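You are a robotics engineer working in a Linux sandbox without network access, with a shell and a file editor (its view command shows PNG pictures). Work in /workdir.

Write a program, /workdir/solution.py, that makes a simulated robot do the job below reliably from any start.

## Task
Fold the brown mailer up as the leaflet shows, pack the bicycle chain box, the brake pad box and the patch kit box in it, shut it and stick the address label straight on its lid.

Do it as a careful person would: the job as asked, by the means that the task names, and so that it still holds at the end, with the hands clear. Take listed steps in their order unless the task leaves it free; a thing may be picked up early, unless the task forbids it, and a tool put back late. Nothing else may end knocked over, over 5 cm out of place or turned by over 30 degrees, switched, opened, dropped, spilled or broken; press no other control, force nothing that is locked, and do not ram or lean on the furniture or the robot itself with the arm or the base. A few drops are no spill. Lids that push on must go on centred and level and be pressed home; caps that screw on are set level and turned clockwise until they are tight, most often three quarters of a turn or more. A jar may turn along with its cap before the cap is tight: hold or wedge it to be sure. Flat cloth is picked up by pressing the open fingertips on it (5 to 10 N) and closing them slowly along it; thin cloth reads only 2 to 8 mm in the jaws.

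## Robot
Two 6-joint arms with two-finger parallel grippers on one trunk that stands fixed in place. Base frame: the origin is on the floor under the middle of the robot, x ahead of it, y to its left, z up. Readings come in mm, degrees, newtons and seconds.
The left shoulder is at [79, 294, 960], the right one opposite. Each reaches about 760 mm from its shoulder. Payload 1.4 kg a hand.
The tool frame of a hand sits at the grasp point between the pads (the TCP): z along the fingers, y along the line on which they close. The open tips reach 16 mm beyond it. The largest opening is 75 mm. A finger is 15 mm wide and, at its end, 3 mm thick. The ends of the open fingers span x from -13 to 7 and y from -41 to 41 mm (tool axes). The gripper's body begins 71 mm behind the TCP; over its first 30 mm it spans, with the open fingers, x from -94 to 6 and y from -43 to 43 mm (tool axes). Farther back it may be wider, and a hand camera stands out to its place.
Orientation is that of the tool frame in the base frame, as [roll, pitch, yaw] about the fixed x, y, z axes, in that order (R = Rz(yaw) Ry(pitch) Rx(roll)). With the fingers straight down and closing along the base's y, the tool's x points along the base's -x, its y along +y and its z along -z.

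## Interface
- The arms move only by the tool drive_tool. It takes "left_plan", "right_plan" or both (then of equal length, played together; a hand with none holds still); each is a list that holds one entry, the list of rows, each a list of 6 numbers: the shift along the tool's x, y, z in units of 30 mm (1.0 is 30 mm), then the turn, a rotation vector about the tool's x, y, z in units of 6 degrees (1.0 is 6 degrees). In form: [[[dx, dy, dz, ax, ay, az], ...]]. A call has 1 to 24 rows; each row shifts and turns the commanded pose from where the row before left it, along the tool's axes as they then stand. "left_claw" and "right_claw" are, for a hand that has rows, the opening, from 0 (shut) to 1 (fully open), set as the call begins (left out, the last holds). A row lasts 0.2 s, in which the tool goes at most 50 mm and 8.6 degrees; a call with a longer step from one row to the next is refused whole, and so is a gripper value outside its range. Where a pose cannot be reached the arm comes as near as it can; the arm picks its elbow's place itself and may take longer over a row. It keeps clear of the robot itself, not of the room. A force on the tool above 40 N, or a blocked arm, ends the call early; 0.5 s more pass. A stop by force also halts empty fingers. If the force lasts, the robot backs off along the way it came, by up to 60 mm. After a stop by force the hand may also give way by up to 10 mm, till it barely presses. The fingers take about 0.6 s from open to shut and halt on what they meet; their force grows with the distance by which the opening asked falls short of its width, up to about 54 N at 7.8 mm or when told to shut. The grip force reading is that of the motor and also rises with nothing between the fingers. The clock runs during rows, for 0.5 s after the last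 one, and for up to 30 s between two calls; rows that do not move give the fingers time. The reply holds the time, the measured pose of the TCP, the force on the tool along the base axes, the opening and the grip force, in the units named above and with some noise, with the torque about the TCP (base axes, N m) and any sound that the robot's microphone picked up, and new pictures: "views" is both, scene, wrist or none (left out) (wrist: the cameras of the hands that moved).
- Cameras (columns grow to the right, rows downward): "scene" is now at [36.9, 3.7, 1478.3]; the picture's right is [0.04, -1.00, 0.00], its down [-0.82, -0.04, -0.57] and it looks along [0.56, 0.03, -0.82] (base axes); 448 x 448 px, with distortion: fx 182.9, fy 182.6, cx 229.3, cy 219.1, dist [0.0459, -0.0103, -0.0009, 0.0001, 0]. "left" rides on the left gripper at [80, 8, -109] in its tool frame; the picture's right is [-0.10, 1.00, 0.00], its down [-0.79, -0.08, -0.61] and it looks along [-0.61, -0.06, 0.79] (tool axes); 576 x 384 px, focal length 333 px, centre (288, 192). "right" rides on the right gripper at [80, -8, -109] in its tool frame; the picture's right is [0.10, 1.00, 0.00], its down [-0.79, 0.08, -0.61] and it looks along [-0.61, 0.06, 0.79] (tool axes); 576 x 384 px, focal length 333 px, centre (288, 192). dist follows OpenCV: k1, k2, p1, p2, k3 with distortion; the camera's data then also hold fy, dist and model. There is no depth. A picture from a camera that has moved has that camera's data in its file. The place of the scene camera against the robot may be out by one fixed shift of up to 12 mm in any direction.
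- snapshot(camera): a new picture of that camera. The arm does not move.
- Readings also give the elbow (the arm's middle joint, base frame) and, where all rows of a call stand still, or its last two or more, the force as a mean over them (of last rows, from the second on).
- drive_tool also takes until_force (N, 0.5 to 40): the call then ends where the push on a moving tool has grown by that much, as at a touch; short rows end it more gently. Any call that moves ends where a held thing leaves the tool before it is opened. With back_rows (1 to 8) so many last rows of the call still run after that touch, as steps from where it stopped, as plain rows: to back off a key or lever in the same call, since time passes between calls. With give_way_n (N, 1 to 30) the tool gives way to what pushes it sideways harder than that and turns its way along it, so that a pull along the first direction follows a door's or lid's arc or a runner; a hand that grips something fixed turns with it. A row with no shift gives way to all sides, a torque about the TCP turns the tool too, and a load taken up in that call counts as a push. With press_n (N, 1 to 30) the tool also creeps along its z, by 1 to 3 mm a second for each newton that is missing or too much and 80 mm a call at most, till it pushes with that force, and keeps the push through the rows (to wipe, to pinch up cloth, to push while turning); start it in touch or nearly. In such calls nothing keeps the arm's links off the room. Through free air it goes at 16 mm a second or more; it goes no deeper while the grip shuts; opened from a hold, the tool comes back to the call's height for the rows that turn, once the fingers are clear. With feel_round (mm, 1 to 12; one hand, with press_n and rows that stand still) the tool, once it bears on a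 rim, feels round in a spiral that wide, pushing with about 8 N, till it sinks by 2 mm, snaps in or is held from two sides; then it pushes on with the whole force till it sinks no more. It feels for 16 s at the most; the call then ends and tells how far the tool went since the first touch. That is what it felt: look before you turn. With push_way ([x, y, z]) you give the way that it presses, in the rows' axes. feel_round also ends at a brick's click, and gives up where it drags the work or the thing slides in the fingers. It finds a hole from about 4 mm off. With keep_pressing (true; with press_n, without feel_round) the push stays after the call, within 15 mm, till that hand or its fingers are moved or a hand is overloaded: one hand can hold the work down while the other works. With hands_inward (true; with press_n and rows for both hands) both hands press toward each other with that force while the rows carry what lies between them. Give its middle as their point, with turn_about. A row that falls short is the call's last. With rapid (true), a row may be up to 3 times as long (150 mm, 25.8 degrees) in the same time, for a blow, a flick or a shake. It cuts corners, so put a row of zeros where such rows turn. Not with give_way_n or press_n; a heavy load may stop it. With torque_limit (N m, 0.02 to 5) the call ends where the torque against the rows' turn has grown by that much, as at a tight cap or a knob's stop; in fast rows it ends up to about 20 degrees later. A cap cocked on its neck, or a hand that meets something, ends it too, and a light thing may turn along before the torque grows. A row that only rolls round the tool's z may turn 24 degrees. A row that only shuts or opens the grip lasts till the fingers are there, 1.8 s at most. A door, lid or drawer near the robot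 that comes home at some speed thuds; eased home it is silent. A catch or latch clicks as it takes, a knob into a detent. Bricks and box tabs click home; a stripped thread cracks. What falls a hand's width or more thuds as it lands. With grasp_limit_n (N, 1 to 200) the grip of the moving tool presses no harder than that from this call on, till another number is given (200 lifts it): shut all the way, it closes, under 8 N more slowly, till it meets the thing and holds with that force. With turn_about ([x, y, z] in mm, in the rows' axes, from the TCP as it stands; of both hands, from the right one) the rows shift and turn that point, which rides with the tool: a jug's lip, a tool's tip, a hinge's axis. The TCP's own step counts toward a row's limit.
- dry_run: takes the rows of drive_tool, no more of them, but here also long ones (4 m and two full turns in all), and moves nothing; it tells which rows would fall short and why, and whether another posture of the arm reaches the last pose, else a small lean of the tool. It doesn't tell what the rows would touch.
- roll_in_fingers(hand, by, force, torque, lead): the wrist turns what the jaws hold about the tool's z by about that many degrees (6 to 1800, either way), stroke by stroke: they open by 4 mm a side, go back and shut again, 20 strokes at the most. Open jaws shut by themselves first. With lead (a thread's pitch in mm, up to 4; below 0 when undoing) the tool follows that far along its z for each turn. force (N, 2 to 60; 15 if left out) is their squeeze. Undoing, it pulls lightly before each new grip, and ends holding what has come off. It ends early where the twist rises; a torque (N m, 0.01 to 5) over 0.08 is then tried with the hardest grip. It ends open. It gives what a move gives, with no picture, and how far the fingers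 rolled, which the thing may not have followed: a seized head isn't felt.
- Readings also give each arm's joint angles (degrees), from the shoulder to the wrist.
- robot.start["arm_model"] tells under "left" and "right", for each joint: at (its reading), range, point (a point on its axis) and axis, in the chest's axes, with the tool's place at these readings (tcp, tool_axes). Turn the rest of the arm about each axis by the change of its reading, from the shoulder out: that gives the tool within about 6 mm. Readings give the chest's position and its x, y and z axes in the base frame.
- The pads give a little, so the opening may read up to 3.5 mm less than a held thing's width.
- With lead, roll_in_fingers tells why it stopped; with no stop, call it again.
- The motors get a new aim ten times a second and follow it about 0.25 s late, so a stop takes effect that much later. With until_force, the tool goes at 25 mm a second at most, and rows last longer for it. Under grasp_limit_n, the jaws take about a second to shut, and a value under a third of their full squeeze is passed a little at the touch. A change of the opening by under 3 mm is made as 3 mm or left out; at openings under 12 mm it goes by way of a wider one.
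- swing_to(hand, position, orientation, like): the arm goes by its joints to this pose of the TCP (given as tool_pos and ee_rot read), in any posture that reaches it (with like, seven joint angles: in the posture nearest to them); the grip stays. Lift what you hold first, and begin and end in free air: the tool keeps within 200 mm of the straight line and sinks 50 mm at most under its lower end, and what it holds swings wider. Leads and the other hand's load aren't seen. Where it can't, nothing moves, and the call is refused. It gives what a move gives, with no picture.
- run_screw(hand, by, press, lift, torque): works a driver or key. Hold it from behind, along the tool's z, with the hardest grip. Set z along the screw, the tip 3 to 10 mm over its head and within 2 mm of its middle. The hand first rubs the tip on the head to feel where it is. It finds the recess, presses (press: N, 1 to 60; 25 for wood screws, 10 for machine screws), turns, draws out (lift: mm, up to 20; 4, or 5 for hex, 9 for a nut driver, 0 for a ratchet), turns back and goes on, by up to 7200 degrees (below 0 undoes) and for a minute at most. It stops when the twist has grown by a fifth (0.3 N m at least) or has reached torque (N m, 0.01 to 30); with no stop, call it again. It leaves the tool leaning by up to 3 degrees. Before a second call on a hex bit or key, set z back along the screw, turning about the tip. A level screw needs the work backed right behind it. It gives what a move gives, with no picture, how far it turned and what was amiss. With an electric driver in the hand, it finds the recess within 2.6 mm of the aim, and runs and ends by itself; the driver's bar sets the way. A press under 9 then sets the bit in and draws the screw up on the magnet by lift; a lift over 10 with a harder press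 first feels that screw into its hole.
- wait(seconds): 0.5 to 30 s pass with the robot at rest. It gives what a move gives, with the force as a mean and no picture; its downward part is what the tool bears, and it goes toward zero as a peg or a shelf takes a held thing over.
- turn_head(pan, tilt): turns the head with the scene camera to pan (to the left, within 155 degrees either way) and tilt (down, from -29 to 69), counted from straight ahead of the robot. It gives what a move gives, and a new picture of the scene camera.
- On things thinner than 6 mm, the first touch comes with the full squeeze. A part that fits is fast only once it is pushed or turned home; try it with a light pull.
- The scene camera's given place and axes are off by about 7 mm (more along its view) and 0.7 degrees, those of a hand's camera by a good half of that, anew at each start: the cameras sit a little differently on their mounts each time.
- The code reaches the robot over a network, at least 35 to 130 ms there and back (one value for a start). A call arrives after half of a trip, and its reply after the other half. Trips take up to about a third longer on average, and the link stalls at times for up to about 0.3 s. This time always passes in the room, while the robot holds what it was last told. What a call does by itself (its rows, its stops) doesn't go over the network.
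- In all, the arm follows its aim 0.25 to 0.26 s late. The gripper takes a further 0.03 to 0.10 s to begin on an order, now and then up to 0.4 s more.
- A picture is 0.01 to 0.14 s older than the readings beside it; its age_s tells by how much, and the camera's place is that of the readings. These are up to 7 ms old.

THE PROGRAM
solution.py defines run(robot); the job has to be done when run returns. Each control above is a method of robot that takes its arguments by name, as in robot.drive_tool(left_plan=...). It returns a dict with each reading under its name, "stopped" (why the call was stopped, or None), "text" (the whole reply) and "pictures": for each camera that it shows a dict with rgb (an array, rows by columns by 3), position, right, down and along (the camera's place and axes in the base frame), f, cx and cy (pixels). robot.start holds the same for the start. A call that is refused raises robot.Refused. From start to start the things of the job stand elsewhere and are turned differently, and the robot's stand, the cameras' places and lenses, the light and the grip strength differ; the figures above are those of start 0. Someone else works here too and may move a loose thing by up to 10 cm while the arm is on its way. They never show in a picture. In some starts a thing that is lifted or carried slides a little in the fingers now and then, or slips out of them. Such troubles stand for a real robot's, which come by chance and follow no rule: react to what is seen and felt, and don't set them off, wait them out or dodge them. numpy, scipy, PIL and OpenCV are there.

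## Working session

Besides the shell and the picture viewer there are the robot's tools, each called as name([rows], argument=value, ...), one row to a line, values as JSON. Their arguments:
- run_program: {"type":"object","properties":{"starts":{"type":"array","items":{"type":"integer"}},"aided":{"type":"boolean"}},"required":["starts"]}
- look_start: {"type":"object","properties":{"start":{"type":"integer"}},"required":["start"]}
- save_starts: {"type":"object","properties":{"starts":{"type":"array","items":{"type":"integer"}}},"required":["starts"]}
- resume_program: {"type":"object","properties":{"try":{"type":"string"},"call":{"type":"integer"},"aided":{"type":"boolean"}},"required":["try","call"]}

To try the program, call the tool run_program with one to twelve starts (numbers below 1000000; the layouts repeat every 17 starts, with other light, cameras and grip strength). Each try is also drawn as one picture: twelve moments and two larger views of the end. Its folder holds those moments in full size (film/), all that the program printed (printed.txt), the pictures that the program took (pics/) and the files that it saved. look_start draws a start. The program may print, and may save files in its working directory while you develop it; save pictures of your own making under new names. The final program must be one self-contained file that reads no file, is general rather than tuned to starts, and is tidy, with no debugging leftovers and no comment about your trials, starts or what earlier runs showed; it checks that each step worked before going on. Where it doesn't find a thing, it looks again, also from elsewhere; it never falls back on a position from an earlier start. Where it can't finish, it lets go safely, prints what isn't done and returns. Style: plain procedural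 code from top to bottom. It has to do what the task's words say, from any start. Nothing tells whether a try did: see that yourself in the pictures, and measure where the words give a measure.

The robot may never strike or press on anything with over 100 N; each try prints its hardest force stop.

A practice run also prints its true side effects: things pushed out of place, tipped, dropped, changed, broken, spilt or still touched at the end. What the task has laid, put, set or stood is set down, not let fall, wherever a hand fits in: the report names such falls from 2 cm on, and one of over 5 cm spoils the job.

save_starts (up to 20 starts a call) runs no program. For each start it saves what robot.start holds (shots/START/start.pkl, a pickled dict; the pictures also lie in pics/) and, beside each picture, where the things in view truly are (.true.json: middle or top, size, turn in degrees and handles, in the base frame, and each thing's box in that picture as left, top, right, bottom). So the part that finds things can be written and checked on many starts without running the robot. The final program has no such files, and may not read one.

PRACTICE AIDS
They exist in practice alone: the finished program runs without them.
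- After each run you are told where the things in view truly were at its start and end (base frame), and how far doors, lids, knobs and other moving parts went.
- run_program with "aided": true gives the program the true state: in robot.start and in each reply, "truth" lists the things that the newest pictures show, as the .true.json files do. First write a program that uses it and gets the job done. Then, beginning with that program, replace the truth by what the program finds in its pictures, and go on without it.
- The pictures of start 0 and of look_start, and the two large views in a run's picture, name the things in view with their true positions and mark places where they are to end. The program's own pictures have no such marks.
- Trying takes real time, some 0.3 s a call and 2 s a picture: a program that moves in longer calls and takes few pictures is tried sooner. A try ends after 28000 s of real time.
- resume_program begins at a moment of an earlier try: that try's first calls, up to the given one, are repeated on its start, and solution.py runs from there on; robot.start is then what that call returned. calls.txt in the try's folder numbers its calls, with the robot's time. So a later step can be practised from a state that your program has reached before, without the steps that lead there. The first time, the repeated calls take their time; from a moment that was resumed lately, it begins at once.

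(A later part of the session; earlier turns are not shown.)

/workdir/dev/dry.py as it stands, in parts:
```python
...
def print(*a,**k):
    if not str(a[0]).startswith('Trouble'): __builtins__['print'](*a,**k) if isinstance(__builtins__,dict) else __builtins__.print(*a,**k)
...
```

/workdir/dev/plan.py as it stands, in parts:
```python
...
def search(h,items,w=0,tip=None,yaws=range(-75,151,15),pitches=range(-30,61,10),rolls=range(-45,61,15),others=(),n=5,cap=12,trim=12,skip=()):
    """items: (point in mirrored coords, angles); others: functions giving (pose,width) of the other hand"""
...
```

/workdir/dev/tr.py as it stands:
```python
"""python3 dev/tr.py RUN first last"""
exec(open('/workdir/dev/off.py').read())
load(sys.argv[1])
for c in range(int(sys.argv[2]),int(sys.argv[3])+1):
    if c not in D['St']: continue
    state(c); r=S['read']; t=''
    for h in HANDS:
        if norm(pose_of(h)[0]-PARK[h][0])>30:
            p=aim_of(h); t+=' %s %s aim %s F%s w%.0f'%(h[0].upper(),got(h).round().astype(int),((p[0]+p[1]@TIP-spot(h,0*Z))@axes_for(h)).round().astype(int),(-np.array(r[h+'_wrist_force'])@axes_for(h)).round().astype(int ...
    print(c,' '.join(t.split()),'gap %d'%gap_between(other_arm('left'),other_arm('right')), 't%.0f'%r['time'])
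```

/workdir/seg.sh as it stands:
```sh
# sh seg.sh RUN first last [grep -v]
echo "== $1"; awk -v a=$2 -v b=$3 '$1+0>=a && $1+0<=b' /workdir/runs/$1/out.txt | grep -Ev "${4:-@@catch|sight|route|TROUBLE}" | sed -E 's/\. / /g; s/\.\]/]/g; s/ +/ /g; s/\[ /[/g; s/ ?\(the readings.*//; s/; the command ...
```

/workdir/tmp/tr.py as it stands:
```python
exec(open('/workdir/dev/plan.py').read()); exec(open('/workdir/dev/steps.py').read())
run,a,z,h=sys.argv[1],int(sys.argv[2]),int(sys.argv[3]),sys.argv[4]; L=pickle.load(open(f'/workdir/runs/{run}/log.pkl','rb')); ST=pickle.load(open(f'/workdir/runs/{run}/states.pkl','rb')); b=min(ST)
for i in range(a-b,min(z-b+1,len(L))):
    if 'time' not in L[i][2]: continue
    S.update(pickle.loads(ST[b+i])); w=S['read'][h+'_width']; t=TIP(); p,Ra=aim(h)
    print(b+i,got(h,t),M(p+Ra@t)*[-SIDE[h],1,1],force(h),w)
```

```bash
cd /workdir
for r in 300; do sh seg.sh 101_start$r 0 100; done; for r in 302 304 306 311 313 305; do grep -B7 -A1 "TROUBLE" runs/101_start$r/out.txt | grep -v "^--" | sed -E 's/\. / /g; s/\.\]/]/g; s/ +/ /g; s/\[ /[/g' | cut -c1-150 | grep -B5 "TROUBLE the arm" | sed "s/^/$r /"; done
```

```text
== 101_start300
4 found [436.6 44.5 31.3] [298 -386 564] 0.44 at [437 44 31] err [46.6 -16.5 111.3] 
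49 table [292 -386 564] 
49 errors 0 [0 0 0 0 0 0] [0 0 0 0 0 0] 
49 GAVE UP the cameras could not be calibrated on the blank 
END calls 49 sim 75.7 real 123 cpu 21
302 427 sight right 0.58 40 at [413 89 -89] err [-2.7 0.2 0.5] rwt+8 riw-7
302 433 @seated r [84 -4 58] [-0 1 -18] w0 rwt=94 riw=85 B[0 1 0] t0
302 435 STEP folding the left side wall 
302 437 sight right 0.70 28 at [411 91 -89] err [-5.1 1.2 0.7] rwt-6 riw+6
302 438 !! he arm was blocked (hand on something outside); the commanded pose is now the measured one
302 438 TROUBLE the arm was stopped: stopped in row 24 (right hand): the arm was blocked (hand on something outside); the commanded pose is now the measur
302 448 look 0.97 at [414 91 -89] err [-2 1 0.8] rwt-6 riw+6 | fw=88 bw=88 lfe=80 lbe=82 rfe=89 rbe=89 row=90 rwt=94 riw=85
302 448 STEP folding the left side wall 
302 450 sight right 0.55 39 at [414 91 -89] err [-2 1 0.8] rwt-6 riw+6
302 452 !! he arm was blocked (hand on something outside); the commanded pose is now the measured one
302 452 TROUBLE the arm was stopped: stopped in row 2 (right hand): the arm was blocked (hand on something outside); the commanded pose is now the measure
302 --
302 525 @up l [73 -1 67] [-2 1 3] w62 lfe=90 low=90 B[0 0 0] t0
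302 529 @rolled l [70 5 47] [-1 -1 -0] w40 lwt=75 liw=36 lbe=90 B[0 0 0] t0
302 535 @rolled l [76 5 24] [-3 3 -8] w24 lwt=98 liw=60 B[0 0 0] t0
302 536 !! at 40 N (the readings are from after the stop); the commanded pose is now the measured one
302 539 @leaving l [77 9 27] [-0 -1 -0] w75 lfe=86 low=58 lwt=56 liw=49 lbe=86 B[2 -4 0] t0
302 540 TROUBLE the arm was stopped: stopped in row 2 (right hand): the force on the tool passed its limit at 40 N (the readings are from after the stop);
304 491 @up l [73 -0 67] [-1 -0 0] w62 lfe=90 low=90 lbe=90 fw=88 B[-1 -1 0] t0
304 495 @rolled l [69 4 48] [-2 1 -1] w40 liw=30 lwt=78 B[-1 -1 0] t0
304 501 @rolled l [77 7 24] [-2 2 -3] w23 liw=60 lwt=98 B[-1 -2 0] t0
304 502 !! at 40 N (the readings are from after the stop); the commanded pose is now the measured one
304 505 @leaving l [77 10 27] [0 -0 -0] w75 liw=51 lwt=56 lfe=86 low=58 lbe=86 B[4 -5 1] t0
304 506 TROUBLE the arm was stopped: stopped in row 2 (right hand): the force on the tool passed its limit at 40 N (the readings are from after the stop);
306 469 @rolled l [70 3 46] [-3 0 -2] w40 liw=22 lwt=86 B[-1 0 0] t0
306 474 !! ow 2 (left hand): the held thing left the tool; the commanded pose is now the measured one
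306 477 @rolled l [76 6 22] [-2 -1 -2] w25 liw=63 lwt=95 B[0 0 0] t0
306 478 !! at 40 N (the readings are from after the stop); the commanded pose is now the measured one
306 481 @leaving l [76 9 25] [-0 1 -0] w74 liw=100 lwt=73 B[5 -8 0] t0
306 482 TROUBLE the arm was stopped: stopped in row 2 (right hand): the force on the tool passed its limit at 40 N (the readings are from after the stop);
311 335 @creased r [144 -0 7] [-4 1 -10] w18 rwt=83 row=0 B[0 1 0] t0
311 345 look 0.92 at [415 97 -92] err [-4.6 3.6 0.4] | fw=81 bw=74 lfe=78 lbe=80 rfe=78 rbe=79 rwt~83 riw~14
311 347 sight right 0.74 99 at [415 96 -91] err [-4.9 3.5 0.6] 
311 350 !! at 40 N (the readings are from after the stop); the commanded pose is now the measured one
311 353 @leaving r [124 2 32] [-1 -1 0] w75 rwt=40 B[0 0 0] t0
311 354 TROUBLE the arm was stopped: stopped in row 1 (right hand): the force on the tool passed its limit at 40 N (the readings are from after the stop);
313 442 sight right 0.63 38 at [412 89 -89] err [1.3 -1 0.2] rwt+10 riw-9
313 447 @seated r [117 -45 6] [2 -2 -3] w0 rwt=93 riw=86 B[-27 -63 -2] t0
313 449 STEP folding the left side wall 
313 451 sight right 0.00 44 at [412 89 -89] err [23.3 66 -0.8] rwt-5 riw+6
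313 452 !! arm was blocked (forearm on something outside); the commanded pose is now the measured one
313 452 TROUBLE the arm was stopped: stopped in row 24 (right hand): the arm was blocked (forearm on something outside); the commanded pose is now the mea
```

```bash
cd /workdir; for r in 302 303 304 305 306 308 311 313 301 315; do echo "-- $r"; grep -E "@seated|click|@closed|@unlevered|@drawn" runs/101_start$r/out.txt | sed -E 's/\. / /g; s/\.\]/]/g; s/ +/ /g; s/\[ /[/g; s/ t0$//' | cut -c1-95; done
```

```text
-- 302
398 @drawn l [86 -0 48] [-3 -1 -18] w45 rwt=77 riw=28 rbe=90 lbe=87 B[0 0 0]
407 @closed r [83 7 25] [1 -1 1] w15 rwt=73 riw=99 B[1 1 0]
414 !! heard: click
433 @seated r [84 -4 58] [-0 1 -18] w0 rwt=94 riw=85 B[0 1 0]
579 @closed l [81 6 23] [1 -2 3] w15 lwt=72 liw=99 B[3 -2 0]
585 !! heard: click
604 @seated l [107 -69 5] [1 -0 -2] w0 B[-45 53 4]
-- 303
399 @drawn l [87 -0 48] [-2 -2 -20] w45 lfe=81 rfe=90 riw=26 rwt=77 lbe=86 rbe=90 B[2 0 0]
408 @closed r [81 6 24] [1 -1 1] w16 lfe=84 riw=95 rwt=76 lbe=82 B[3 1 -1]
416 !! heard: click
435 @seated r [85 -2 58] [-1 1 -17] w0 riw=85 rwt=94 B[0 0 0]
513 @closed l [81 7 25] [-1 -0 1] w16 liw=91 lwt=77 B[0 0 0]
521 !! heard: click
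540 @seated l [109 -73 5] [1 0 -2] w0 liw=99 lwt=80 B[-47 56 5]
-- 304
394 @drawn l [88 -0 48] [-3 -2 -18] w45 lfe=80 riw=24 rwt=76 lbe=83 rbe=90 B[1 1 0]
403 @closed r [83 1 21] [0 -1 1] w16 lfe=77 riw=98 rwt=74 B[1 1 0] t1
411 !! heard: click
428 @seated r [85 -2 58] [-0 1 -17] w0 riw=84 rwt=95 B[1 -1 0]
548 @closed l [81 5 24] [2 -2 3] w15 liw=98 lwt=74 B[2 -3 0]
554 !! heard: click
573 @seated l [83 -3 58] [0 1 -16] w0 liw=85 lwt=94 B[0 0 0]
-- 305
402 @drawn l [87 -1 49] [-3 -1 -20] w46 lfe=82 lbe=88 rfe=90 riw=27 rwt=74 rbe=90 B[1 -1 0]
411 @closed r [83 8 25] [0 -0 1] w14 lfe=78 lbe=83 riw=99 rwt=73 B[2 0 0]
422 @unlevered r [86 -3 16] [1 -1 1] w16 fw=88 riw=104 rwt=75 bw=81 B[-5 3 0]
427 !! heard: click
446 @seated r [118 -43 8] [1 0 -6] w0 riw=97 rwt=82 B[-27 -51 6] t8
573 @closed l [82 5 25] [1 1 1] w16 liw=95 lwt=75 B[0 -1 0]
580 !! heard: click
599 @seated l [84 -3 58] [-1 3 -18] w0 liw=84 lwt=95 B[0 0 0]
-- 306
363 @drawn l [88 -1 48] [-3 -2 -17] w46 lfe=81 rfe=90 lbe=86 rwt=77 riw=29 rbe=90 B[2 -1 0]
372 @closed r [82 3 22] [1 -0 2] w14 lfe=75 low=3 rwt=72 riw=103 B[2 0 0] t2
381 !! heard: click
400 @seated r [81 -4 58] [-1 2 -16] w0 rwt=94 riw=85 B[0 0 0]
525 @closed l [83 6 23] [1 -1 4] w14 liw=100 lwt=73 B[1 -2 0]
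532 !! heard: click
549 @seated l [84 -3 57] [1 0 -17] w0 liw=85 lwt=94 B[1 0 0]
-- 308
365 @drawn l [87 -1 47] [-3 -0 -18] w46 riw=30 rwt=75 rbe=90 lbe=83 B[1 0 0]
374 @closed r [80 6 23] [-0 0 2] w16 riw=96 rwt=75 lfe=86 lbe=87 B[2 2 0]
381 !! heard: click
400 @seated r [80 -4 56] [-0 0 -15] w0 riw=84 rwt=95 B[0 1 0]
481 @closed l [81 6 23] [0 -1 4] w15 liw=98 lwt=74 B[-1 -2 0]
488 !! heard: click
505 @seated l [108 -73 8] [-0 0 -2] w0 B[-41 54 7] t2
-- 311
403 @drawn l [89 -4 49] [-3 -3 -20] w46 lfe=81 riw=22 rwt=75 rbe=90 B[1 0 0]
410 @closed r [81 9 25] [1 -0 1] w17 riw=90 rwt=78 B[2 0 0]
419 !! heard: click
437 @seated r [85 -5 57] [-1 0 -17] w0 riw=84 rwt=95 B[0 0 0]
511 @closed l [82 7 26] [-0 0 2] w17 lwt=78 liw=89 B[0 0 0]
519 !! heard: click
538 @seated l [83 -2 57] [-0 1 -16] w0 lwt=95 liw=84 B[0 0 0]
-- 313
414 @drawn l [86 0 48] [-4 -1 -18] w45 lbe=87 rwt=76 rbe=90 riw=24 B[1 2 0]
423 @closed r [82 5 23] [0 -0 1] w15 lfe=80 rwt=73 riw=100 B[2 2 0]
429 !! heard: click
447 @seated r [117 -45 6] [2 -2 -3] w0 rwt=93 riw=86 B[-27 -63 -2]
562 @closed l [81 9 26] [0 -2 3] w16 liw=90 lwt=78 B[0 0 0]
571 !! heard: click
590 @seated l [83 -3 57] [0 1 -16] w0 liw=84 lwt=95 B[1 -1 0]
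-- 301
362 @drawn l [87 -0 51] [-2 1 -19] w46 lfe=85 lbe=91 riw=27 rwt=75 rbe=90 B[1 0 0]
371 @closed r [82 6 24] [1 -1 1] w16 lfe=79 lbe=83 riw=95 rwt=76 B[2 0 1]
378 !! heard: click
397 @seated r [81 -4 56] [-1 2 -17] w0 riw=85 rwt=94 B[0 1 0]
477 @closed l [80 7 26] [1 -0 -0] w16 liw=95 lwt=75 B[1 -3 0]
484 !! heard: click
501 @seated l [85 -2 59] [-1 1 -17] w0 liw=85 lwt=94 B[1 0 0]
-- 315
390 @drawn l [87 -0 49] [-3 -1 -18] w46 lfe=81 rwt=75 riw=28 rbe=90 lbe=88 B[2 0 0]
397 @closed r [82 8 26] [1 -0 1] w17 rwt=78 riw=89 B[2 1 0]
403 !! heard: click
420 !! heard: click
423 @seated r [88 -4 57] [-1 0 -17] w0 rwt=92 riw=88 bw=88 B[0 0 0]
498 @closed l [83 5 25] [-0 -1 1] w16 lwt=71 liw=103 B[0 -2 0]
505 !! heard: click
523 @seated l [86 -3 58] [0 3 -20] w0 lwt=95 liw=84 B[0 0 0]
```

```bash
cd /workdir; python3 dev/tr.py 101_start302 436 438 | cut -c1-130;  python3 dev/tr.py 101_start302 533 536 | cut -c1-130; python3 dev/tr.py 101_start304 499 502 | cut -c1-130; python3 dev/tr.py 101_start311 346 350 | cut -c1-130; python3 dev/tr.py 101_start313 442 447 | cut -c1-130
```

```text
436 R [23 -5 46] aim [23 -3 48] F[-1 1 -1] w0 gap 170 t768
437 R [25 -2 46] aim [25 -1 48] F[-1 1 -1] w0 gap 170 t768
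438 R [18 0 9] aim [18 0 9] F[ 2 -1 1] w0 gap 180 t774
533 L [74 6 28] aim [74 -3 18] F[-2 2 -2] w31 R [ 32 -11 3] aim [ 70 -48 -51] F[ -2 0 -16] w0 gap 12 t932
534 L [76 5 24] aim [77 -6 10] F[-3 3 -8] w24 R [ 32 -11 3] aim [ 70 -48 -51] F[ -2 1 -15] w0 gap 12 t933
535 L [76 5 24] aim [77 -6 10] F[-3 3 -8] w24 R [ 32 -11 3] aim [ 70 -48 -51] F[ -2 1 -15] w0 gap 12 t933
536 L [80 9 26] aim [80 9 26] F[0 0 0] w15 R [26 -4 10] aim [26 -4 10] F[0 0 1] w0 gap 15 t934
499 L [73 7 28] aim [76 -4 18] F[-1 0 -3] w29 R [25 -5 4] aim [ 65 -47 -44] F[ 0 0 -13] w0 gap 9 t832
500 L [77 7 24] aim [80 -8 10] F[-2 2 -3] w23 R [25 -5 4] aim [ 65 -47 -44] F[ 0 0 -13] w0 gap 11 t833
501 L [77 7 24] aim [80 -8 10] F[-2 2 -3] w23 R [25 -5 4] aim [ 65 -47 -44] F[ 0 0 -13] w0 gap 11 t833
502 L [77 11 28] aim [77 11 28] F[1 0 0] w14 R [21 -2 8] aim [21 -2 8] F[ 1 -3 0] w0 gap 12 t834
346 L [27 -7 0] aim [ 69 -85 -54] F[ 0 1 -23] w0 R [182 -44 77] aim [181 -45 74] F[ 0 -1 0] w75 gap 133 t615
347 L [27 -7 0] aim [ 70 -84 -54] F[ 0 1 -23] w0 R [181 -44 77] aim [181 -45 74] F[ 0 -1 0] w75 gap 133 t615
348 L [27 -7 0] aim [ 70 -84 -54] F[ 0 1 -23] w0 R [137 -2 38] aim [135 0 35] F[-1 1 0] w75 gap 96 t617
349 L [27 -7 0] aim [ 70 -84 -54] F[ 0 1 -23] w0 R [127 1 34] aim [121 2 31] F[-5 4 -5] w75 gap 88 t618
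350 L [21 3 8] aim [21 3 8] F[ 0 -1 -1] w0 R [124 2 32] aim [124 2 32] F[0 0 0] w75 gap 87 t619
442 R [83 -4 77] aim [83 0 80] F[-1 1 0] w0 gap 159 t756
443 R [82 -1 70] aim [83 0 68] F[0 0 0] w0 gap 159 t757
444 R [83 0 67] aim [85 1 64] F[ 0 0 -1] w0 gap 159 t758
445 R [83 0 66] aim [86 1 64] F[0 1 0] w0 gap 160 t759
446 R [117 -45 6] aim [138 -68 -12] F[ 2 -2 -3] w0 gap 170 t764
447 R [117 -45 6] aim [138 -68 -12] F[ 2 -2 -3] w0 gap 170 t764
```

```bash
cd /workdir; for r in 301 315; do n=$(grep -n "STEP bending" runs/101_start$r/out.txt | head -1 | cut -d: -f2 | cut -d' ' -f1); W=135 sh seg.sh 101_start$r $n $((n+175)) "@@|route|sight [a-z]* (0\.[6-9]|1)" | sed -E 's/ l[fb]e=[0-9]+| r[fb]e=[0-9]+| [lr]ow=[0-9]+//g; s/ t0$//' | head -34; done
```

```text
== 101_start301
801 look 0.97 at [398 81 -94] err [4.3 -2 -0.2] liw+4 rwt-4 riw+4 | fw=90 bw~89 l=6 llw=94 lwt=92 liw=87 rb
801 STEP bending the tuck flap 
811 @wall l [87 -21 35] [-0 -1 -14] w9 B[-1 -1 0]
830 @tuck r [26 34 160] [-5 3 -13] w4 liw=85 lwt=96 l=1 tf=83 B[1 0 1] t5
846 look 0.97 at [397 83 -93] err [4.6 -1.8 0 ] lwt-7 liw+6 rwt-4 riw+4 | fw=90 bw~89 l=6 tf=47 llw=94 lwt=95 liw=
846 STEP shutting the lid 
853 @on top l [89 -14 54] [-0 1 -17] w0 B[-1 0 0]
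861 @shut r [8 11 152] [1 -1 0] w75 B[0 0 0]
864 @shut r [8 -2 152] [3 -6 -1] w75 l=10 B[0 0 0]
867 @shut r [8 -16 152] [-0 -3 2] w75 l=17 B[0 0 0]
870 @shut r [9 -33 149] [-2 -1 -0] w75 l=25 B[-4 -1 -3]
877 @shut r [7 -21 141] [2 -0 -1] w46 l=29 tf=52 B[-5 -1 -3]
879 @shut r [7 -26 128] [3 -2 -3] w42 l=35 tf=69 B[-5 -1 -3]
883 @shut r [7 -32 115] [2 3 -3] w42 l=44 tf=79 B[-5 -1 -3]
885 @shut r [8 -27 106] [1 2 -3] w40 l=46 tf=103 B[-5 -1 -3]
888 @shut r [8 -26 94] [0 3 -3] w37 l=52 tf=116 B[-5 -1 -3]
891 @shut r [8 -24 87] [-0 2 -3] w35 l=56 tf=123 B[-4 -1 -3]
895 @shut r [8 -25 84] [-2 4 -4] w35 l=58 B[-4 -1 -3]
899 @shut r [7 -28 78] [-0 2 -4] w35 l=64 tf=121 B[-4 -1 -3]
906 @shut r [10 -54 70] [-1 1 -2] w71 l=72 tf=72 B[-4 -1 -3]
910 @shut r [7 -58 65] [-0 -1 -1] w71 l=77 B[-4 -1 -3]
914 @shut r [7 -59 57] [-2 -1 -4] w71 l=83 tf=63 B[-4 -1 -3]
926 look 0.92 at [392 83 -96] err [4.1 -1.1 0.3] lwt-6 liw+6 rwt-4 riw+4 | fw=90 bw~89 l=51 tf=59 llw=94 lwt=94 li
926 STEP shutting the lid 
933 @on top l [88 -15 55] [-0 -0 -18] w0 B[1 0 0]
942 @shut r [8 -21 141] [-1 1 1] w46 B[1 -1 0]
944 @shut r [8 -25 127] [3 -2 -1] w43 B[1 -1 0]
946 @shut r [8 -29 117] [2 -1 0] w43 tf=62 B[1 -1 0]
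950 @shut r [9 -30 103] [-1 2 0] w40 l=59 tf=79 B[1 -1 0]
954 @shut r [4 -28 96] [1 3 -1] w37 l=65 tf=92 B[1 -1 0]
958 @shut r [5 -29 90] [0 6 -4] w35 l=69 B[1 -1 0]
962 @shut r [15 -22 79] [-0 -0 0] w34 l=72 tf=80 B[18 1 12]
966 @shut r [7 -29 81] [1 -1 -1] w34 tf=72 B[18 1 12]
== 101_start315
714 look 0.96 at [396 93 -98] err [3.5 -0.8 0 ] lwt-4 liw+5 | fw=89 bw~89 llw=94 lwt=93 liw=86 rlw=9
714 STEP bending the tuck flap 
735 look 0.97 at [408 96 -91] err [3.8 -1.5 0.1] lwt-4 liw+5 | fw=89 bw~89 llw=94 lwt=93 liw=86 rlw=
745 @wall l [90 -20 34] [1 -1 -16] w9 B[0 1 0]
763 @tuck r [29 42 152] [2 2 -3] w2 tf=86 B[0 1 -1]
779 look 0.95 at [407 97 -91] err [3.1 -1.2 0.1] lwt-4 liw+5 | fw=89 bw~89 tf=47 llw=94 lwt=92 liw=87
779 STEP shutting the lid 
788 @on top l [90 -13 54] [0 1 -18] w0 lwt=94 liw=85 B[-1 1 0]
797 @shut r [9 11 152] [1 -2 -1] w75 l=1 B[0 0 0]
800 @shut r [8 -3 152] [1 -3 0] w75 l=8 B[0 0 0]
804 @shut r [8 -20 151] [-0 -5 -0] w75 l=19 B[-1 0 0]
808 @shut r [6 -35 150] [-0 -2 -1] w75 l=26 B[-5 -1 -3]
814 @shut r [7 -22 140] [1 0 -2] w46 l=30 tf=51 B[-6 -1 -3]
816 @shut r [8 -27 129] [3 -2 -3] w43 l=35 tf=68 B[-6 -1 -3]
820 @shut r [8 -32 116] [-1 3 -2] w43 l=43 tf=78 B[-6 -1 -3]
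822 @shut r [8 -31 105] [1 2 -3] w40 l=46 tf=96 B[-6 -1 -3]
825 @shut r [8 -28 94] [0 4 -2] w37 l=52 tf=111 B[-6 -1 -3]
827 @shut r [8 -28 88] [0 3 -2] w37 l=56 tf=114 B[-6 -1 -3]
829 @shut r [8 -27 83] [-0 2 -4] w35 l=60 tf=120 B[-6 -1 -3]
833 @shut r [8 -28 81] [-1 2 -5] w35 B[-6 -1 -3]
840 @shut r [11 -52 72] [0 -2 -1] w71 l=69 tf=69 B[-6 -1 -3]
844 @shut r [7 -62 64] [0 -2 -3] w71 l=78 B[-6 -1 -3]
848 @shut r [7 -62 57] [-0 -0 -4] w71 l=83 tf=61 B[-6 -1 -3]
860 look 0.85 at [401 96 -95] err [3.2 -0.8 -0.5] tf-22 lwt-6 liw+6 | fw=90 bw~89 l=51 tf=55 llw=94 lwt=94 liw=86 
860 STEP bending the tuck flap 
868 TROUBLE the side wall is not between the fingers 
878 look 0.97 at [424 71 -101] err [4.2 -1.6 -0.3] lwt-5 liw+6 | fw=90 bw~91 l=51 tf=69 llw=94 lwt=94 liw=86
878 STEP shutting the lid 
880 sight left 0.20 80 at [424 71 -101] err [-8.8 13.4 1.7] l-14 lwt-5 liw+6
```

```bash
cd /workdir; for r in 302 303 304 305 306 308 311 313; do echo "-- $r"; n=$(grep -n "STEP shutting" runs/101_start$r/out.txt | head -1 | cut -d: -f2 | cut -d' ' -f1); awk -v a=$n '$1+0>=a' runs/101_start$r/out.txt | grep -E "@shut|@on top|STEP" | head -17 | python3 -c "
import sys,re
o=[]
for l in sys.stdin:
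    if 'STEP' in l: o.append('|'+l.split()[2][:4]); continue
    m=re.search(r'\[(.*?)\]',l); p=[int(float(v)) for v in m[1].split()]; a=' '.join(re.findall(r' ((?:l|tf|.lw)=\d+)',l)); b=re.search(r'B\[(.*?)\]',l)[1].split()
    o.append('%d,%d %s'%(p[1],p[2],a.replace('=','')))
print('; '.join(o),'B',b)"; done
```

```text
-- 302
|shut; -13,53 ; 11,151 l1; -3,155 l8; -17,153 l18; -35,146 l31; -21,139 ; -27,130 l37 tf61; -30,114 l44 tf76; -27,107 l49 tf92; -26,99 l51 tf102; -24,92 l55 tf112; -26,83 l62; -28,79 l66 tf108; -55,70 l74 tf102; -56,67 l75; -55,64  B ['-2', '1', '0']
-- 303
|shut; -15,54 ; 10,151 l1; -3,153 l8; -16,152 l16; -32,146 l28; -22,141 l31; -27,128 l37 tf65; -32,115 l44 tf76; -30,103 l49 tf94; -26,95 l53 tf110; -27,88 l57; -25,84 l61 tf117; -28,78 l67 tf112; -56,72 l71 tf103; -60,64 l78 tf99; -63,53 l88 tf92 B ['-4', '0', '-2']
-- 304
|shut; -15,53 ; 13,152 l0; -2,153 l7; -18,151 l18; -32,148 l27; -21,134 l33 tf52; -26,129 l38 tf61; -31,115 l46 tf70; -30,105 l50 tf87; -26,94 l55 tf106; -27,89 l58; -26,84 l62 tf112; -28,79 l67 tf109; -55,73 l70 tf103; -60,62 l80 tf98; -63,55 l86 tf94 B ['-1', '0', '-1']
-- 305
|shut; -14,54 ; 11,157 ; -2,151 l7; -15,152 l15; -30,149 l26; -20,141 l29; -25,130 l35 tf69; -30,115 l43 tf80; -28,104 l48 tf98; -23,97 tf114; -22,90 l53 tf124; -25,84 l59 tf122; -29,78 l65 tf117; -60,69 l75 tf101; -61,60 l83 tf96; -61,55 l87 tf93 B ['-3', '1', '0']
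-- 306
|shut; -14,53 ; 11,153 l1; -5,154 l9; -18,152 l18; -32,148 l28; -22,142 l31; -28,128 l39 tf61; -32,117 l45 tf73; -31,102 l53 tf87; -26,95 l56 tf104; -28,87 l61; -26,84 l64 tf110; -29,79 l68 tf106; -49,77 l66 tf104; -67,58 l87 tf93; -63,55  B ['-1', '-1', '0']
-- 308
|shut; -16,52 ; 11,152 ; -3,152 l10; -17,153 l18; -30,148 l28; -22,140 l33; -25,132 l37 tf59; -30,114 l45 tf74; -26,107 tf95; -26,96 l53 tf105; -25,89 l58 tf111; -25,84 l61 tf114; -27,81 l64 tf112; -50,74 l71 tf103; -67,55 l88 tf92; -60,55  B ['0', '0', '-1']
-- 311
|shut; -14,53 ; 9,153 ; -3,151 l10; -18,154 l17; -33,147 l29; -23,140 l33; -27,128 l38 tf61; -31,117 l44 tf74; -29,105 l50 tf89; -25,97 l53 tf107; -26,89 l59 tf110; -27,84 l62; -28,80 l65 tf108; -57,75 l70 tf103; -60,64 l79 tf99; -62,55 l86 tf93 B ['-1', '-1', '0']
-- 313
|shut; -14,53 ; 10,153 ; -3,152 l10; -17,155 l17; -30,149 l26; -21,141 l32; -28,129 l38 tf61; -31,116 l44 tf74; -30,105 l50 tf88; -25,96 l53 tf106; -26,89 l58 tf110; -26,84 l62; -28,79 l67 tf107; -50,75 tf104; -63,61 l83 tf96; -61,54 l88 tf92 B ['-1', '0', '0']
```

```bash
cd /workdir; n=$(grep -n "STEP shutting" runs/101_start302/out.txt | head -1 | cut -d: -f2 | cut -d' ' -f1); W=175 sh seg.sh 101_start302 $((n+50)) $((n+85)) "@@|route|sight"| sed -E 's/ l[fb]e=[0-9]+| r[fb]e=[0-9]+| [lr]ow=[0-9]+//g; s/ t0$//'; grep -hE "@wing|extent" runs/101_start302/out.txt | sed -E 's/\. / /g; s/ +/ /g'; W=150 sh seg.sh 101_start307 335 520 "@@|route|sight [a-z]* (0\.[6-9]|1)" | sed -E 's/ t0$//'
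```

```text
== 101_start302
919 @shut r [2 -26 99] [1 4 -2] w37 l=51 tf=102 B[-2 1 0]
923 @shut r [5 -24 92] [3 2 -4] w34 l=55 tf=112 B[-2 1 0]
926 @shut r [7 -26 83] [3 3 -3] w34 l=62 B[-2 1 0]
928 @shut r [8 -28 79] [4 2 -3] w34 l=66 tf=108 B[-2 1 0]
935 @shut r [10 -55 70] [0 -1 -1] w71 l=74 tf=102 B[-2 1 0]
939 @shut r [7 -56 67] [-0 -0 -2] w71 l=75 B[-2 1 0]
943 @shut r [2 -55 64] [-3 2 -9] w71 B[-2 1 0]
630 extent bicycle chain box 272 [-52 14.] [42 40.] 
682 extent brake pad box 135 [-44 -38.] [-12 25.3] 
713 extent patch kit box 107 [ 14.1 -32 ] [36 17.9] 
757 @wing r [41 38 97.] [ 0 2 -0.] w0 rlw=167 l=-3 B[ 1 -1 0] t0
807 @wing l [40 38 98.] [-1 2 0.] w0 l=-3 llw=165 B[ 1 -2 0] t0
== 101_start307
341 @under r [192 8 6] [0 -0 -1] w40 row=2 B[2 1 0]
344 @in r [147 6 6] [-1 -0 -0] w40 riw=14 rwt=12 row=11 B[2 1 0]
348 @creased r [144 1 7] [-4 3 -10] w18 rwt=83 row=0 B[2 1 0]
358 look 0.93 at [415 79 -93] err [-4.3 0.2 0.4] lwt+6 | fw=82 bw=71 lfe=79 lbe=81 rfe=76 rbe=82 rwt~83 riw~14
375 @up r [73 0 67] [-1 0 1] w62 rwt=42 rfe=90 row=90 rbe=91 fw=80 B[0 -1 0]
379 @rolled r [69 4 50] [-7 4 -3] w41 riw=33 rwt=71 rfe=96 rbe=100 B[0 -1 0]
390 @drawn l [83 9 50] [-3 1 -17] w46 rfe=90 rbe=102 lbe=94 B[1 -1 0]
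395 @rolled r [77 7 26] [-3 1 -7] w24 riw=96 rwt=61 rbe=94 lbe=95 B[0 -1 0]
396 !! w 3 (right hand): the held thing left the tool
399 @closed r [82 9 26] [1 -0 0] w17 riw=112 rwt=56 rbe=89 lbe=91 B[2 -1 0]
410 !! 14 (right hand): the held thing left the tool
412 @unlevered r [84 -1 19] [0 -0 -2] w14 riw=119 fw=84 bw=68 B[-10 0 2]
420 !! 14 (right hand): the held thing left the tool
422 @unlevered r [87 -1 18] [2 1 -0] w16 riw=116 rwt=57 B[-11 -2 2]
430 !! 14 (right hand): the held thing left the tool
432 @unlevered r [86 -1 17] [2 -0 0] w16 B[-9 -2 1] t1
435 @leaving r [86 -2 17] [-0 2 -1] w75 riw=72 rwt=44 rfe=83 row=59 rbe=81 B[-9 -3 1]
443 look 0.94 at [403 82 -94] err [-2.2 -0.6 -0.3] tf+6 lwt+9 rfe-77 rwt+10 riw-6 | fw=84 bw=67 lfe=79 lbe=80 rfe=81 rbe=81 row=52 rwt=44 riw=72
443 STEP folding the right side wall 
448 sight right 0.57 69 at [401 82 -94] err [-3.7 -0.5 -0.4] lwt+9 rfe-77 rwt+10 riw-6
457 @up r [73 -3 66] [-2 1 1] w62 rfe=89 row=90 rbe=89 B[2 0 0]
461 @rolled r [70 3 47] [-2 -0 0] w40 B[2 0 0]
472 @drawn l [87 14 50] [-2 -1 -17] w46 rwt=46 lbe=85 B[2 -2 -1]
477 @rolled r [78 4 19] [-2 1 -1] w24 riw=99 rwt=63 row=90 rbe=90 lbe=90 B[2 -2 -1]
479 @closed r [85 3 22] [0 -1 2] w14 riw=107 rwt=66 B[2 -2 -1]
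490 !! 14 (right hand): the held thing left the tool
492 @unlevered r [87 -1 18] [-2 1 0] w14 fw=88 bw=81 B[-3 -4 2]
500 !! 13 (right hand): the held thing left the tool
502 @unlevered r [88 -1 17] [3 -1 0] w16 riw=108 B[-2 -4 2] t1
510 !! 13 (right hand): the held thing left the tool
512 @unlevered r [87 -2 17] [-1 1 0] w16 B[1 -4 1] t1
515 @leaving r [87 -2 17] [-1 -0 1] w75 riw=72 rwt=44 rfe=85 row=59 rbe=82 B[1 -5 1]
```

```bash
cd /workdir; cat dev/off.py; ls runs/101_start300/pics | head -5; cat final/b_vision.py | cut -c1-330
```

```text
import glob,sys
for f in sorted(glob.glob('/workdir/final/[a-z]_*.py'))+['/workdir/dev/hooks.py']: exec(compile(open(f).read(),f,'exec'))
D['out']=sys.stdout
def load(run):
    d=glob.glob('/workdir/runs/%s'%run)[0]; D['St']=pickle.load(open(d+'/states.pkl','rb')); D['Sh']=pickle.load(open(d+'/shots.pkl','rb')); return D['Sh']
def state(call): S.update(pickle.loads(D['St'][call]))
def shot(s,keep=False):
    st=pickle.loads(D['St'][s['call']-1])
    if not keep: S.update(st)
    old=S['read']; S['read']=st['read']; r=dict(s['pic'],rgb=cv2.imdecode(s['pic']['rgb'],1),camera=s['camera'],arms={h:(read_pose(h),width_of(h)) for h in HANDS}); S['read']=old; return r
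def draw(view,place=None,ang=None,mask=True):
    im=view['rgb'][...,::-1].copy()
    if mask: im[view['free']==0]=im[view['free']==0]//4*3+np.uint8([50,0,0])
    if place is not None:
        _,_,px,n,ends=visible_edges(view,panel_poses(place,ang))
        for p,e in zip(px,ends): cv2.circle(im,tuple(np.rint(p*16).astype(int)),14,(0,255,0) if e else (0,0,255),-1,cv2.LINE_AA,4)
    return im[::-1,::-1] if 'dist' not in view else cv2.resize(im[110:302,80:368],None,fx=2,fy=2)
def sheet(ims,cols=3,scale=.7):
    ims=list(ims); ims+=[0*ims[0]]*(-len(ims)%cols); cv2.imwrite('/workdir/tmp/a.png',cv2.resize(np.vstack([np.hstack(ims[i:i+cols]) for i in range(0,len(ims),cols)]),None,fx=scale,fy=scale,interpolation=cv2.INTER_AREA))
000_left.json
000_left.png
000_right.json
000_right.png
000_scene.json
#: Pictures. A view is a picture with the camera's true pose ('R', 'eye') and the maps made from it
CAMERA_MOUNT = {hand: (np.array([80, 8*SIDE[hand], -110.]), Rotation.from_matrix([[-.0975*SIDE[hand], -.7869, -.6093], [.9952, -.0771*SIDE[hand], -.0596*SIDE[hand]], [0, -.6122, .7907]]).as_matrix()) for hand in HANDS}
def project(view, points):
    """Pixel coordinates of points in the room."""
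    local = (points-view['eye'])@view['R']; xy = local[..., :2]/np.maximum(local[..., 2:], 5.)
    if 'dist' in view:
        k1, k2, p1, p2, k3 = view['dist']; x = xy[..., 0]; y = xy[..., 1]; r2 = np.minimum(x*x+y*y, 4); gain = 1+r2*(k1+r2*(k2+r2*k3))
        xy = np.stack([x*gain+2*p1*x*y+p2*(r2+2*x*x), y*gain+p1*(r2+2*y*y)+2*p2*x*y], -1)
    return xy*[view['f'], view.get('fy', view['f'])]+[view['cx']-.5, view['cy']-.5]
def nudged(view, change):
    """The view with its camera turned about its own axes and shifted."""
    return dict(view, R=view['R']@turn(change[:3]), eye=view['eye']+change[3:])
def sample(image, pixels, order=1): return map_coordinates(image, [pixels[..., 1], pixels[..., 0]], order=order, cval=0)
def paint(image, pixels, value): cv2.fillPoly(image, [np.rint(np.clip(pixels, -4000, 4000)*16).astype(np.int32)], value, cv2.LINE_8, 4)
def hull(pixels): return cv2.convexHull(pixels.astype(np.float32))[:, 0]
def make_view(picture, R, eye, parts):
    """Adds the camera's pose, a mask of what the arms leave free, and maps of brownness and shade to a picture."""
    view = dict(picture, R=R, eye=eye); rgb = cv2.GaussianBlur(picture['rgb'].astype(np.float32), (0, 0), .6); total = rgb.sum(2)+30
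    free = np.ones(total.shape, np.float32); corners = np.array([(x, y, 0) for x in (-1, 1) for y in (-1, 1)])@R.T
    for points, radius in parts:
        ahead = points[(points-eye)@R[:, 2] > 20+radius]
        if len(ahead): paint(free, hull(project(view, (ahead[:, None]+corners*(radius+2.5)).reshape(-1, 3))), 0)
    red, green, blue = rgb.transpose(2, 0, 1); red = np.maximum(red, (red > 245)*(1.55*green-.55*blue))
    brown = (red-blue-2*np.maximum(red-2*green+blue-.06*total, 0))/np.minimum(total, 450)
    grey = brown[(free > 0) & (total > 230) & (abs(brown) < .08)]; brown -= np.percentile(grey, 40) if len(grey) > 500 else 0
    card = np.clip((brown-.065)/.035, -1, 1); dark = (total < 150) & (cv2.dilate(card, np.ones((7, 7))) < 1)
    view.update(colour=rgb/total[..., None], open=free, free=free*~dark, brown=brown, card=card*free*~dark, shade=np.log(total))
    return view
def edge_samples(spacing=7.):
    """Points along the panels' edges: the panel's number, the point, the edge's direction and its outward normal."""
    rows = []
    for number, outline in enumerate(OUTLINES):
        for a, b in zip(outline, np.roll(outline, -1, 0)):
            length = norm(b-a); along = unit(b-a)
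            if length > 10: rows += [(number, *(a+s*along), *along, *cross(along, Z)) for s in np.linspace(3, length-3, max(2, int(length/spacing)))]
    rows = np.array(rows)
    return rows[:, 0].astype(int), rows[:, 1:4], rows[:, 4:7], rows[:, 7:]
def flat_map():
    """The number of the panel at each mm of the flat blank."""
    numbers = np.full((520, 520), -1, np.int32)
    for number, outline in enumerate(OUTLINES): paint(numbers, outline[:, :2]+260, number)
    return numbers
EDGE_PANEL, EDGE_POINT, EDGE_ALONG, EDGE_OUT = edge_samples()
FLAT_MAP = flat_map()
def cast(poses, eye, targets):
    """The first panel (or -1) on the ray to each target, and the share of the way at which it lies."""
    R, t = poses; origin = np.einsum('pij,pi->pj', R, eye-t)[:, None]; rays = (targets-eye)@R
    share = -origin[..., 2]/(rays[..., 2]+1e-9); cell = np.clip(origin[..., :2]+share[..., None]*rays[..., :2]+260.5, 0, 519).astype(int)
    share = np.where((FLAT_MAP[cell[..., 1], cell[..., 0]] == np.arange(len(R))[:, None]) & (share > 0), share, np.inf)
    return np.where(np.isfinite(share.min(0)), share.argmin(0), -1), share.min(0)
def carried(poses, panels, points): return np.einsum('nij,nj->ni', poses[0][panels], points)+poses[1][panels]
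def visible_edges(view, poses):
    """The edge samples that the camera sees: panel, flat point, pixel, normal in the picture, and whether the card ends there."""
    R = poses[0][EDGE_PANEL]; points = carried(poses, EDGE_PANEL, EDGE_POINT); rays = points-view['eye']; far = np.linalg.norm(rays, axis=1)
    outward = np.einsum('nij,nj->ni', R, EDGE_OUT); across = np.cross(np.einsum('nij,nj->ni', R, EDGE_ALONG), rays); sideways = np.linalg.norm(across, axis=1)
    across *= (np.sign((across*outward).sum(1))/(sideways+1e-9))[:, None]
    seen = (cast(poses, view['eye'], points-outward)[1] > 1-6/far) & (sideways > .3*far) & (rays@view['R'][:, 2] > 40)
    beyond, share = cast(poses, view['eye'], points+across*(2+2*far/view['f'])[:, None]); ends = beyond < 0
    seen &= ends | (abs((poses[0][beyond, :, 2]*R[:, :, 2]).sum(1)) < .85) | (abs(share-1)*far > 15)
    flat = EDGE_POINT+np.outer(ends*np.sign((across*R[:, :, 2]).sum(1)), Z*CARD/2); points = carried(poses, EDGE_PANEL, flat)
    pixels = project(view, points); along = project(view, points+np.einsum('nij,nj->ni', R, EDGE_ALONG))-pixels; normals = along[:, ::-1]*[1, -1]
    normals *= (np.sign((normals*(project(view, points+across)-pixels)).sum(1))/(np.linalg.norm(normals, axis=1)+1e-9))[:, None]
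    seen &= (sample(view['free'], pixels+3*normals, 0) > 0) & (sample(view['free'], pixels-3*normals, 0) > 0)
    return EDGE_PANEL[seen], flat[seen], pixels[seen], normals[seen], ends[seen]
def edge_strength(view, pixels, normals, ends, span):
    """How strong an edge is at each offset along the normals: the card's end by colour, a fold by shade."""
    offsets = np.arange(-span-3, span+3.1, .5); line = pixels[:, None]+normals[:, None]*offsets[:, None]
    brown = np.clip(sample(view['brown'], line), -.02, .26); shade = sample(view['shade'], line); free = sample(view['free'], line, 0)
    steps = abs(shade[:, 3:]-shade[:, :-3]); folds = (steps[:, 2:-7]+steps[:, 4:-5]+steps[:, 5:-4]+steps[:, 7:-2])/4
    strength = np.where(ends[:, None], (brown[:, 3:-9]-brown[:, 9:-3])/.12, folds/.14)
    return offsets[6:-6], strength*free[:, 2:-10]*free[:, 10:-2]
def silhouette(view, poses):
    image = np.zeros(view['card'].shape, np.uint8)
    for R, t, outline in zip(*poses, OUTLINES): paint(image, project(view, outline@R.T+t), 1)
    return image
def likeness(views, place, angles, folds=True):
    """How well the mailer in this state explains the views, in square centimetres of card."""
    poses = panel_poses(place, angles); total = 0.
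    for view in views:
        total += cv2.sumElems(view['card']*silhouette(view, poses))[0]*(norm(poses[1][0]-view['eye'])/view['f']/10)**2
        if folds and 'dist' not in view:
            _, _, pixels, normals, ends = visible_edges(view, poses); strength = edge_strength(view, pixels, normals, ends, 1.5)[1].max(1, initial=0)
            total += .6*(np.minimum(strength, 1)-.45).sum()
    return total
def search_place(views, place, angles, steps):
    """Climbs to the place at which the mailer's silhouette fits best."""
    place = np.array(place, float); best = likeness(views, place, angles, False)
    for step in steps:
        for _ in range(6):
            trials = [place+sign*step*way for way in (X, Y, .4*Z) for sign in (-1, 1)]; scores = [likeness(views, trial, angles, False) for trial in trials]
            if max(scores) <= best: break
            best = max(scores); place = trials[np.argmax(scores)]
    return place
def search_angles(views, place, angles, expected, names, offsets):
    """Tries each named fold at the offsets from its angle and keeps the best, leaning to what is expected."""
    angles = dict(angles)
    for name in names:
        low, high = (0, 50) if name == 'floor' else (-30, 125); trials = [angles[name]]+[a for a in angles[name]+offsets if low <= a <= high]
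        scores = [likeness(views, place, {**angles, name: a})-min(2.5, ((a-expected[name])/15)**2) for a in trials]
        angles[name] = trials[np.argmax(scores)]
    return angles
def fit_mailer(views, start, mean, covariance, spans):
    """Refines a state on the edges in the views. It holds the place, the fold angles and a change of each camera's pose.

    Returns the state, its covariance, the share of the visible outline that was found, and that outline's number of samples."""
    x = np.array(start, float); prior = np.linalg.inv(covariance)
    def misses(x):
        poses = panel_poses(x[:3], dict(zip(NAMES, x[3:20])))
        return np.concatenate([((project(nudged(view, change), carried(poses, panels, flat))-targets)*normals).sum(1) for view, change, (panels, flat, targets, normals) in zip(views, x[20:].reshape(-1, 6), matches)])
    for span in spans:
        poses = panel_poses(x[:3], dict(zip(NAMES, x[3:20]))); matches = []; weights = []; outline = []
        for view, change in zip(views, x[20:].reshape(-1, 6)):
            panels, flat, pixels, normals, ends = visible_edges(nudged(view, change), poses); wide = 'dist' in view
            offsets, strength = edge_strength(view, pixels, normals, ends, max(2, span//2) if wide else span)
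            best = (strength*(1-.4*(offsets/span)**2)).argmax(1); peak = strength[np.arange(len(best)), best]
            near = np.maximum(strength-.6*peak[:, None], 0)*(abs(offsets-offsets[best, None]) <= 1.5); offset = near@offsets/(near.sum(1)+1e-9)
            found = (peak > (.3 if wide else .45)) & (ends | (not wide))
            matches.append((panels[found], flat[found], (pixels+normals*offset[:, None])[found], normals[found]))
            weights.append(np.where(ends, .5, .15)[found]); outline.append((found & (abs(offset) < 2))[ends])
        miss = misses(x); slopes = np.stack([(misses(x+.01*e)-miss)/.01 for e in np.eye(len(x))], 1); step = 0*x
        for _ in range(6):
            weight = np.concatenate(weights)/(1+((miss+slopes@step)/(span/4))**2)
            covariance = np.linalg.inv(slopes.T@(slopes*weight[:, None])+prior); step = -covariance@(slopes.T@(weight*miss)+prior@(x-mean))
        x = x+step
    outline = np.concatenate(outline)
    return x, covariance, outline.sum()/(len(outline)+5), len(outline)
def tip_corners(width): return np.array([[7.3, s*(width/2+2.2), 10.] for s in (-1, 1)])
def find_tips(picture, hand, width):
    """The pixels of the two fingertips' outer corners in a hand's own picture, or None."""
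    grey = picture['rgb'].astype(np.float32).mean(2); eye, R = CAMERA_MOUNT[hand]; corners = []
    for side, (u, v) in zip((-1, 1), project(dict(picture, R=R, eye=eye), tip_corners(width)).astype(int)):
        window = cv2.resize(grey[v-30:v+50, u-45:u+45], None, fx=4, fy=4); light = np.median(window[:40]); dark = np.percentile(window[240:], 10)
        blobs = cv2.connectedComponents(cv2.morphologyEx((window < (light+dark)/2).astype(np.uint8), cv2.MORPH_OPEN, np.ones((9, 9))))[1]
        number = np.bincount(blobs[-1][blobs[-1] > 0], minlength=2).argmax(); finger = blobs == number; top = (finger.sum(1) >= 10).argmax()
        row = np.nonzero(finger[min(top+12, 319)])[0]
        if light < dark+60 or number == 0 or not 20 <= top <= 250 or not 18 < len(row) < 62: return None
        column = row[0] if side < 0 else row[-1]+1
        corners.append([u-45.5+column/4, v-30.5+(top+12)/4])
    return np.array(corners)
def grid(xs, ys, z): return np.stack([*np.meshgrid(xs, ys, indexing='ij'), np.full((len(xs), len(ys)), z)], -1)
def table_edges(view):
    """x of the table's front edge and y of its right and left edges, from the scene view. Beyond all three it is darker."""
    xs = np.arange(150, 460, 2.); shade = sample(view['shade'], project(view, grid(xs, np.arange(-200, 260, 10.), TABLE)))
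    front = xs[4:-4][np.median(shade[8:]-shade[:-8], 1).argmax()]
    ys = np.arange(-640, 700, 4.); pixels = project(view, grid(front+np.arange(20, 690, 10.), ys, TABLE)); shade = sample(view['shade'], pixels)
    free = sample(view['open'], pixels, 0); free = free[:, 5:]*free[:, :-5]; steps = ((shade[:, 5:]-shade[:, :-5]).clip(-1, 1)*free).sum(0)/(free.sum(0)+5); rising, falling = steps[:-238], -steps[238:]
    right = ys[(np.minimum(rising, falling)+.2*(rising+falling)).argmax()]+10
    return np.array([front, right, right+950])
def tint(view, channel):
    """How much one colour stands out from the other two, from 0 to 1."""
    colour = view['colour']; others = np.delete(colour, channel, 2)
    return np.clip((colour[..., channel]-others.max(2)-(channel == 0)*(others[..., 0]-others[..., 1]).clip(0)*1.5-.03)/.1, 0, 1)*(view['shade'] > 4.4)
def rectangle(size, count=10):
    """Points on the sides of a rectangle about the origin, and their outward normals."""
    along = np.linspace(-.45, .45, count)[:, None]; sides = ((X, Y), (-X, Y), (Y, X), (-Y, X))
    return np.vstack([(out/2+along*way)*[size[0], size[1], 0] for out, way in sides]), np.repeat([out for out, way in sides], count, 0)
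def fit_block(view, guess, size, base, contrast, known=False):
    """Searches round a guess, closely if it is known well, for a block that stands at the height base.

    Returns its place and the share of its outline found."""
    points, normals = rectangle(size); place = np.array([*guess[:2], guess[2]*known]); pixel = norm([*guess[:2], base]-view['eye'])/view['f']
    for step, turns, gap in ((6, np.arange(0, 180, 10), 6), (2, np.arange(-12, 13, 3), 3), (.7, np.arange(-4, 5), 1.5))[known:]:
        shifts = np.arange(-4, 5)*step; gap = max(gap, 1.3*pixel); trials = place+np.stack(np.meshgrid(shifts, shifts, turns), -1).reshape(-1, 3)
        R = Rotation.from_euler('z', trials[:, 2:], degrees=True).as_matrix().transpose(0, 2, 1); rim = points@R+(trials*[1, 1, 0])[:, None]; out = normals@R
        rim[..., 2] = base+size[2]*(((view['eye']-rim)*out).sum(2) < 0); inner = project(view, rim-gap*out); outer = project(view, rim+gap*out)
        seen = sample(view['open'], inner, 0)*sample(view['open'], outer, 0); scores = (contrast(inner, outer)*seen).sum(1)/(.6*seen.sum(1)+.4*len(points)); best = trials[scores.argmax()]
        weights = np.exp((scores-scores.max())/.02)*(abs(trials-best) <= [2*step, 2*step, 10]).all(1); place = weights@trials/weights.sum()
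    return place, scores.max()
def peaks_of(values, points, width):
    """The three points round which a square of this many samples holds the most."""
    values = cv2.blur(values.astype(np.float32), (width, width)); peaks = []
    while len(peaks) < 3 and values.max() > .03:
        distance = np.linalg.norm(points-points.reshape(-1, 3)[values.argmax()], axis=2)
        peaks.append(points[(values > .8*values.max()) & (distance < 50)].mean(0)); values[distance < 90] = 0
    return peaks
def best_of(fits): return max(fits, key=lambda fit: fit[1], default=(None, 0))
def box_contrast(view, channel):
    """A function that tells how far a box's colour or its white stripe ends between pairs of pixels."""
    colour = tint(view, channel)*view['open']
    def contrast(inner, outer):
        white = (sample(view['shade'], inner)-sample(view['shade'], outer))/.15
        return np.maximum(sample(colour, inner), white.clip(0, .9)*(sample(view['brown'], inner) < .05))-sample(colour, outer)
    return contrast
def spot_box(view, channel, size, points):
    """A coloured box on the table among the points: its place and the share of its outline found."""
    peaks = peaks_of(sample(tint(view, channel)*view['open'], project(view, points)), points, 14)
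    return best_of(fit_block(view, peak, size, TABLE, box_contrast(view, channel)) for peak in peaks)
def spot_label(view, size, points):
    """The white label on its dark dispenser among the points: its place and the share of its outline found."""
    pixels = project(view, points); shade = sample(view['shade'], pixels); free = sample(view['open'], pixels, 0)
    if free.sum() < 100: return None, 0
    level = np.percentile(shade[free > 0], 70); dark = cv2.blur((shade < level-.45)*free, (40, 40))
    white = (shade > level-.05)*free*(sample(view['brown'], pixels) < .06)*np.minimum(dark*3, 1)
    def contrast(inner, outer): return ((sample(view['shade'], inner)-sample(view['shade'], outer))/.5).clip(-1, 1)
    near = cv2.blur(white.astype(np.float32), (14, 14))*(1-cv2.blur((shade > level-.2)*1., (34, 34)))
    return best_of(fit_block(view, peak, size, points[0, 0, 2], contrast) for peak in peaks_of(near, points, 3))
```

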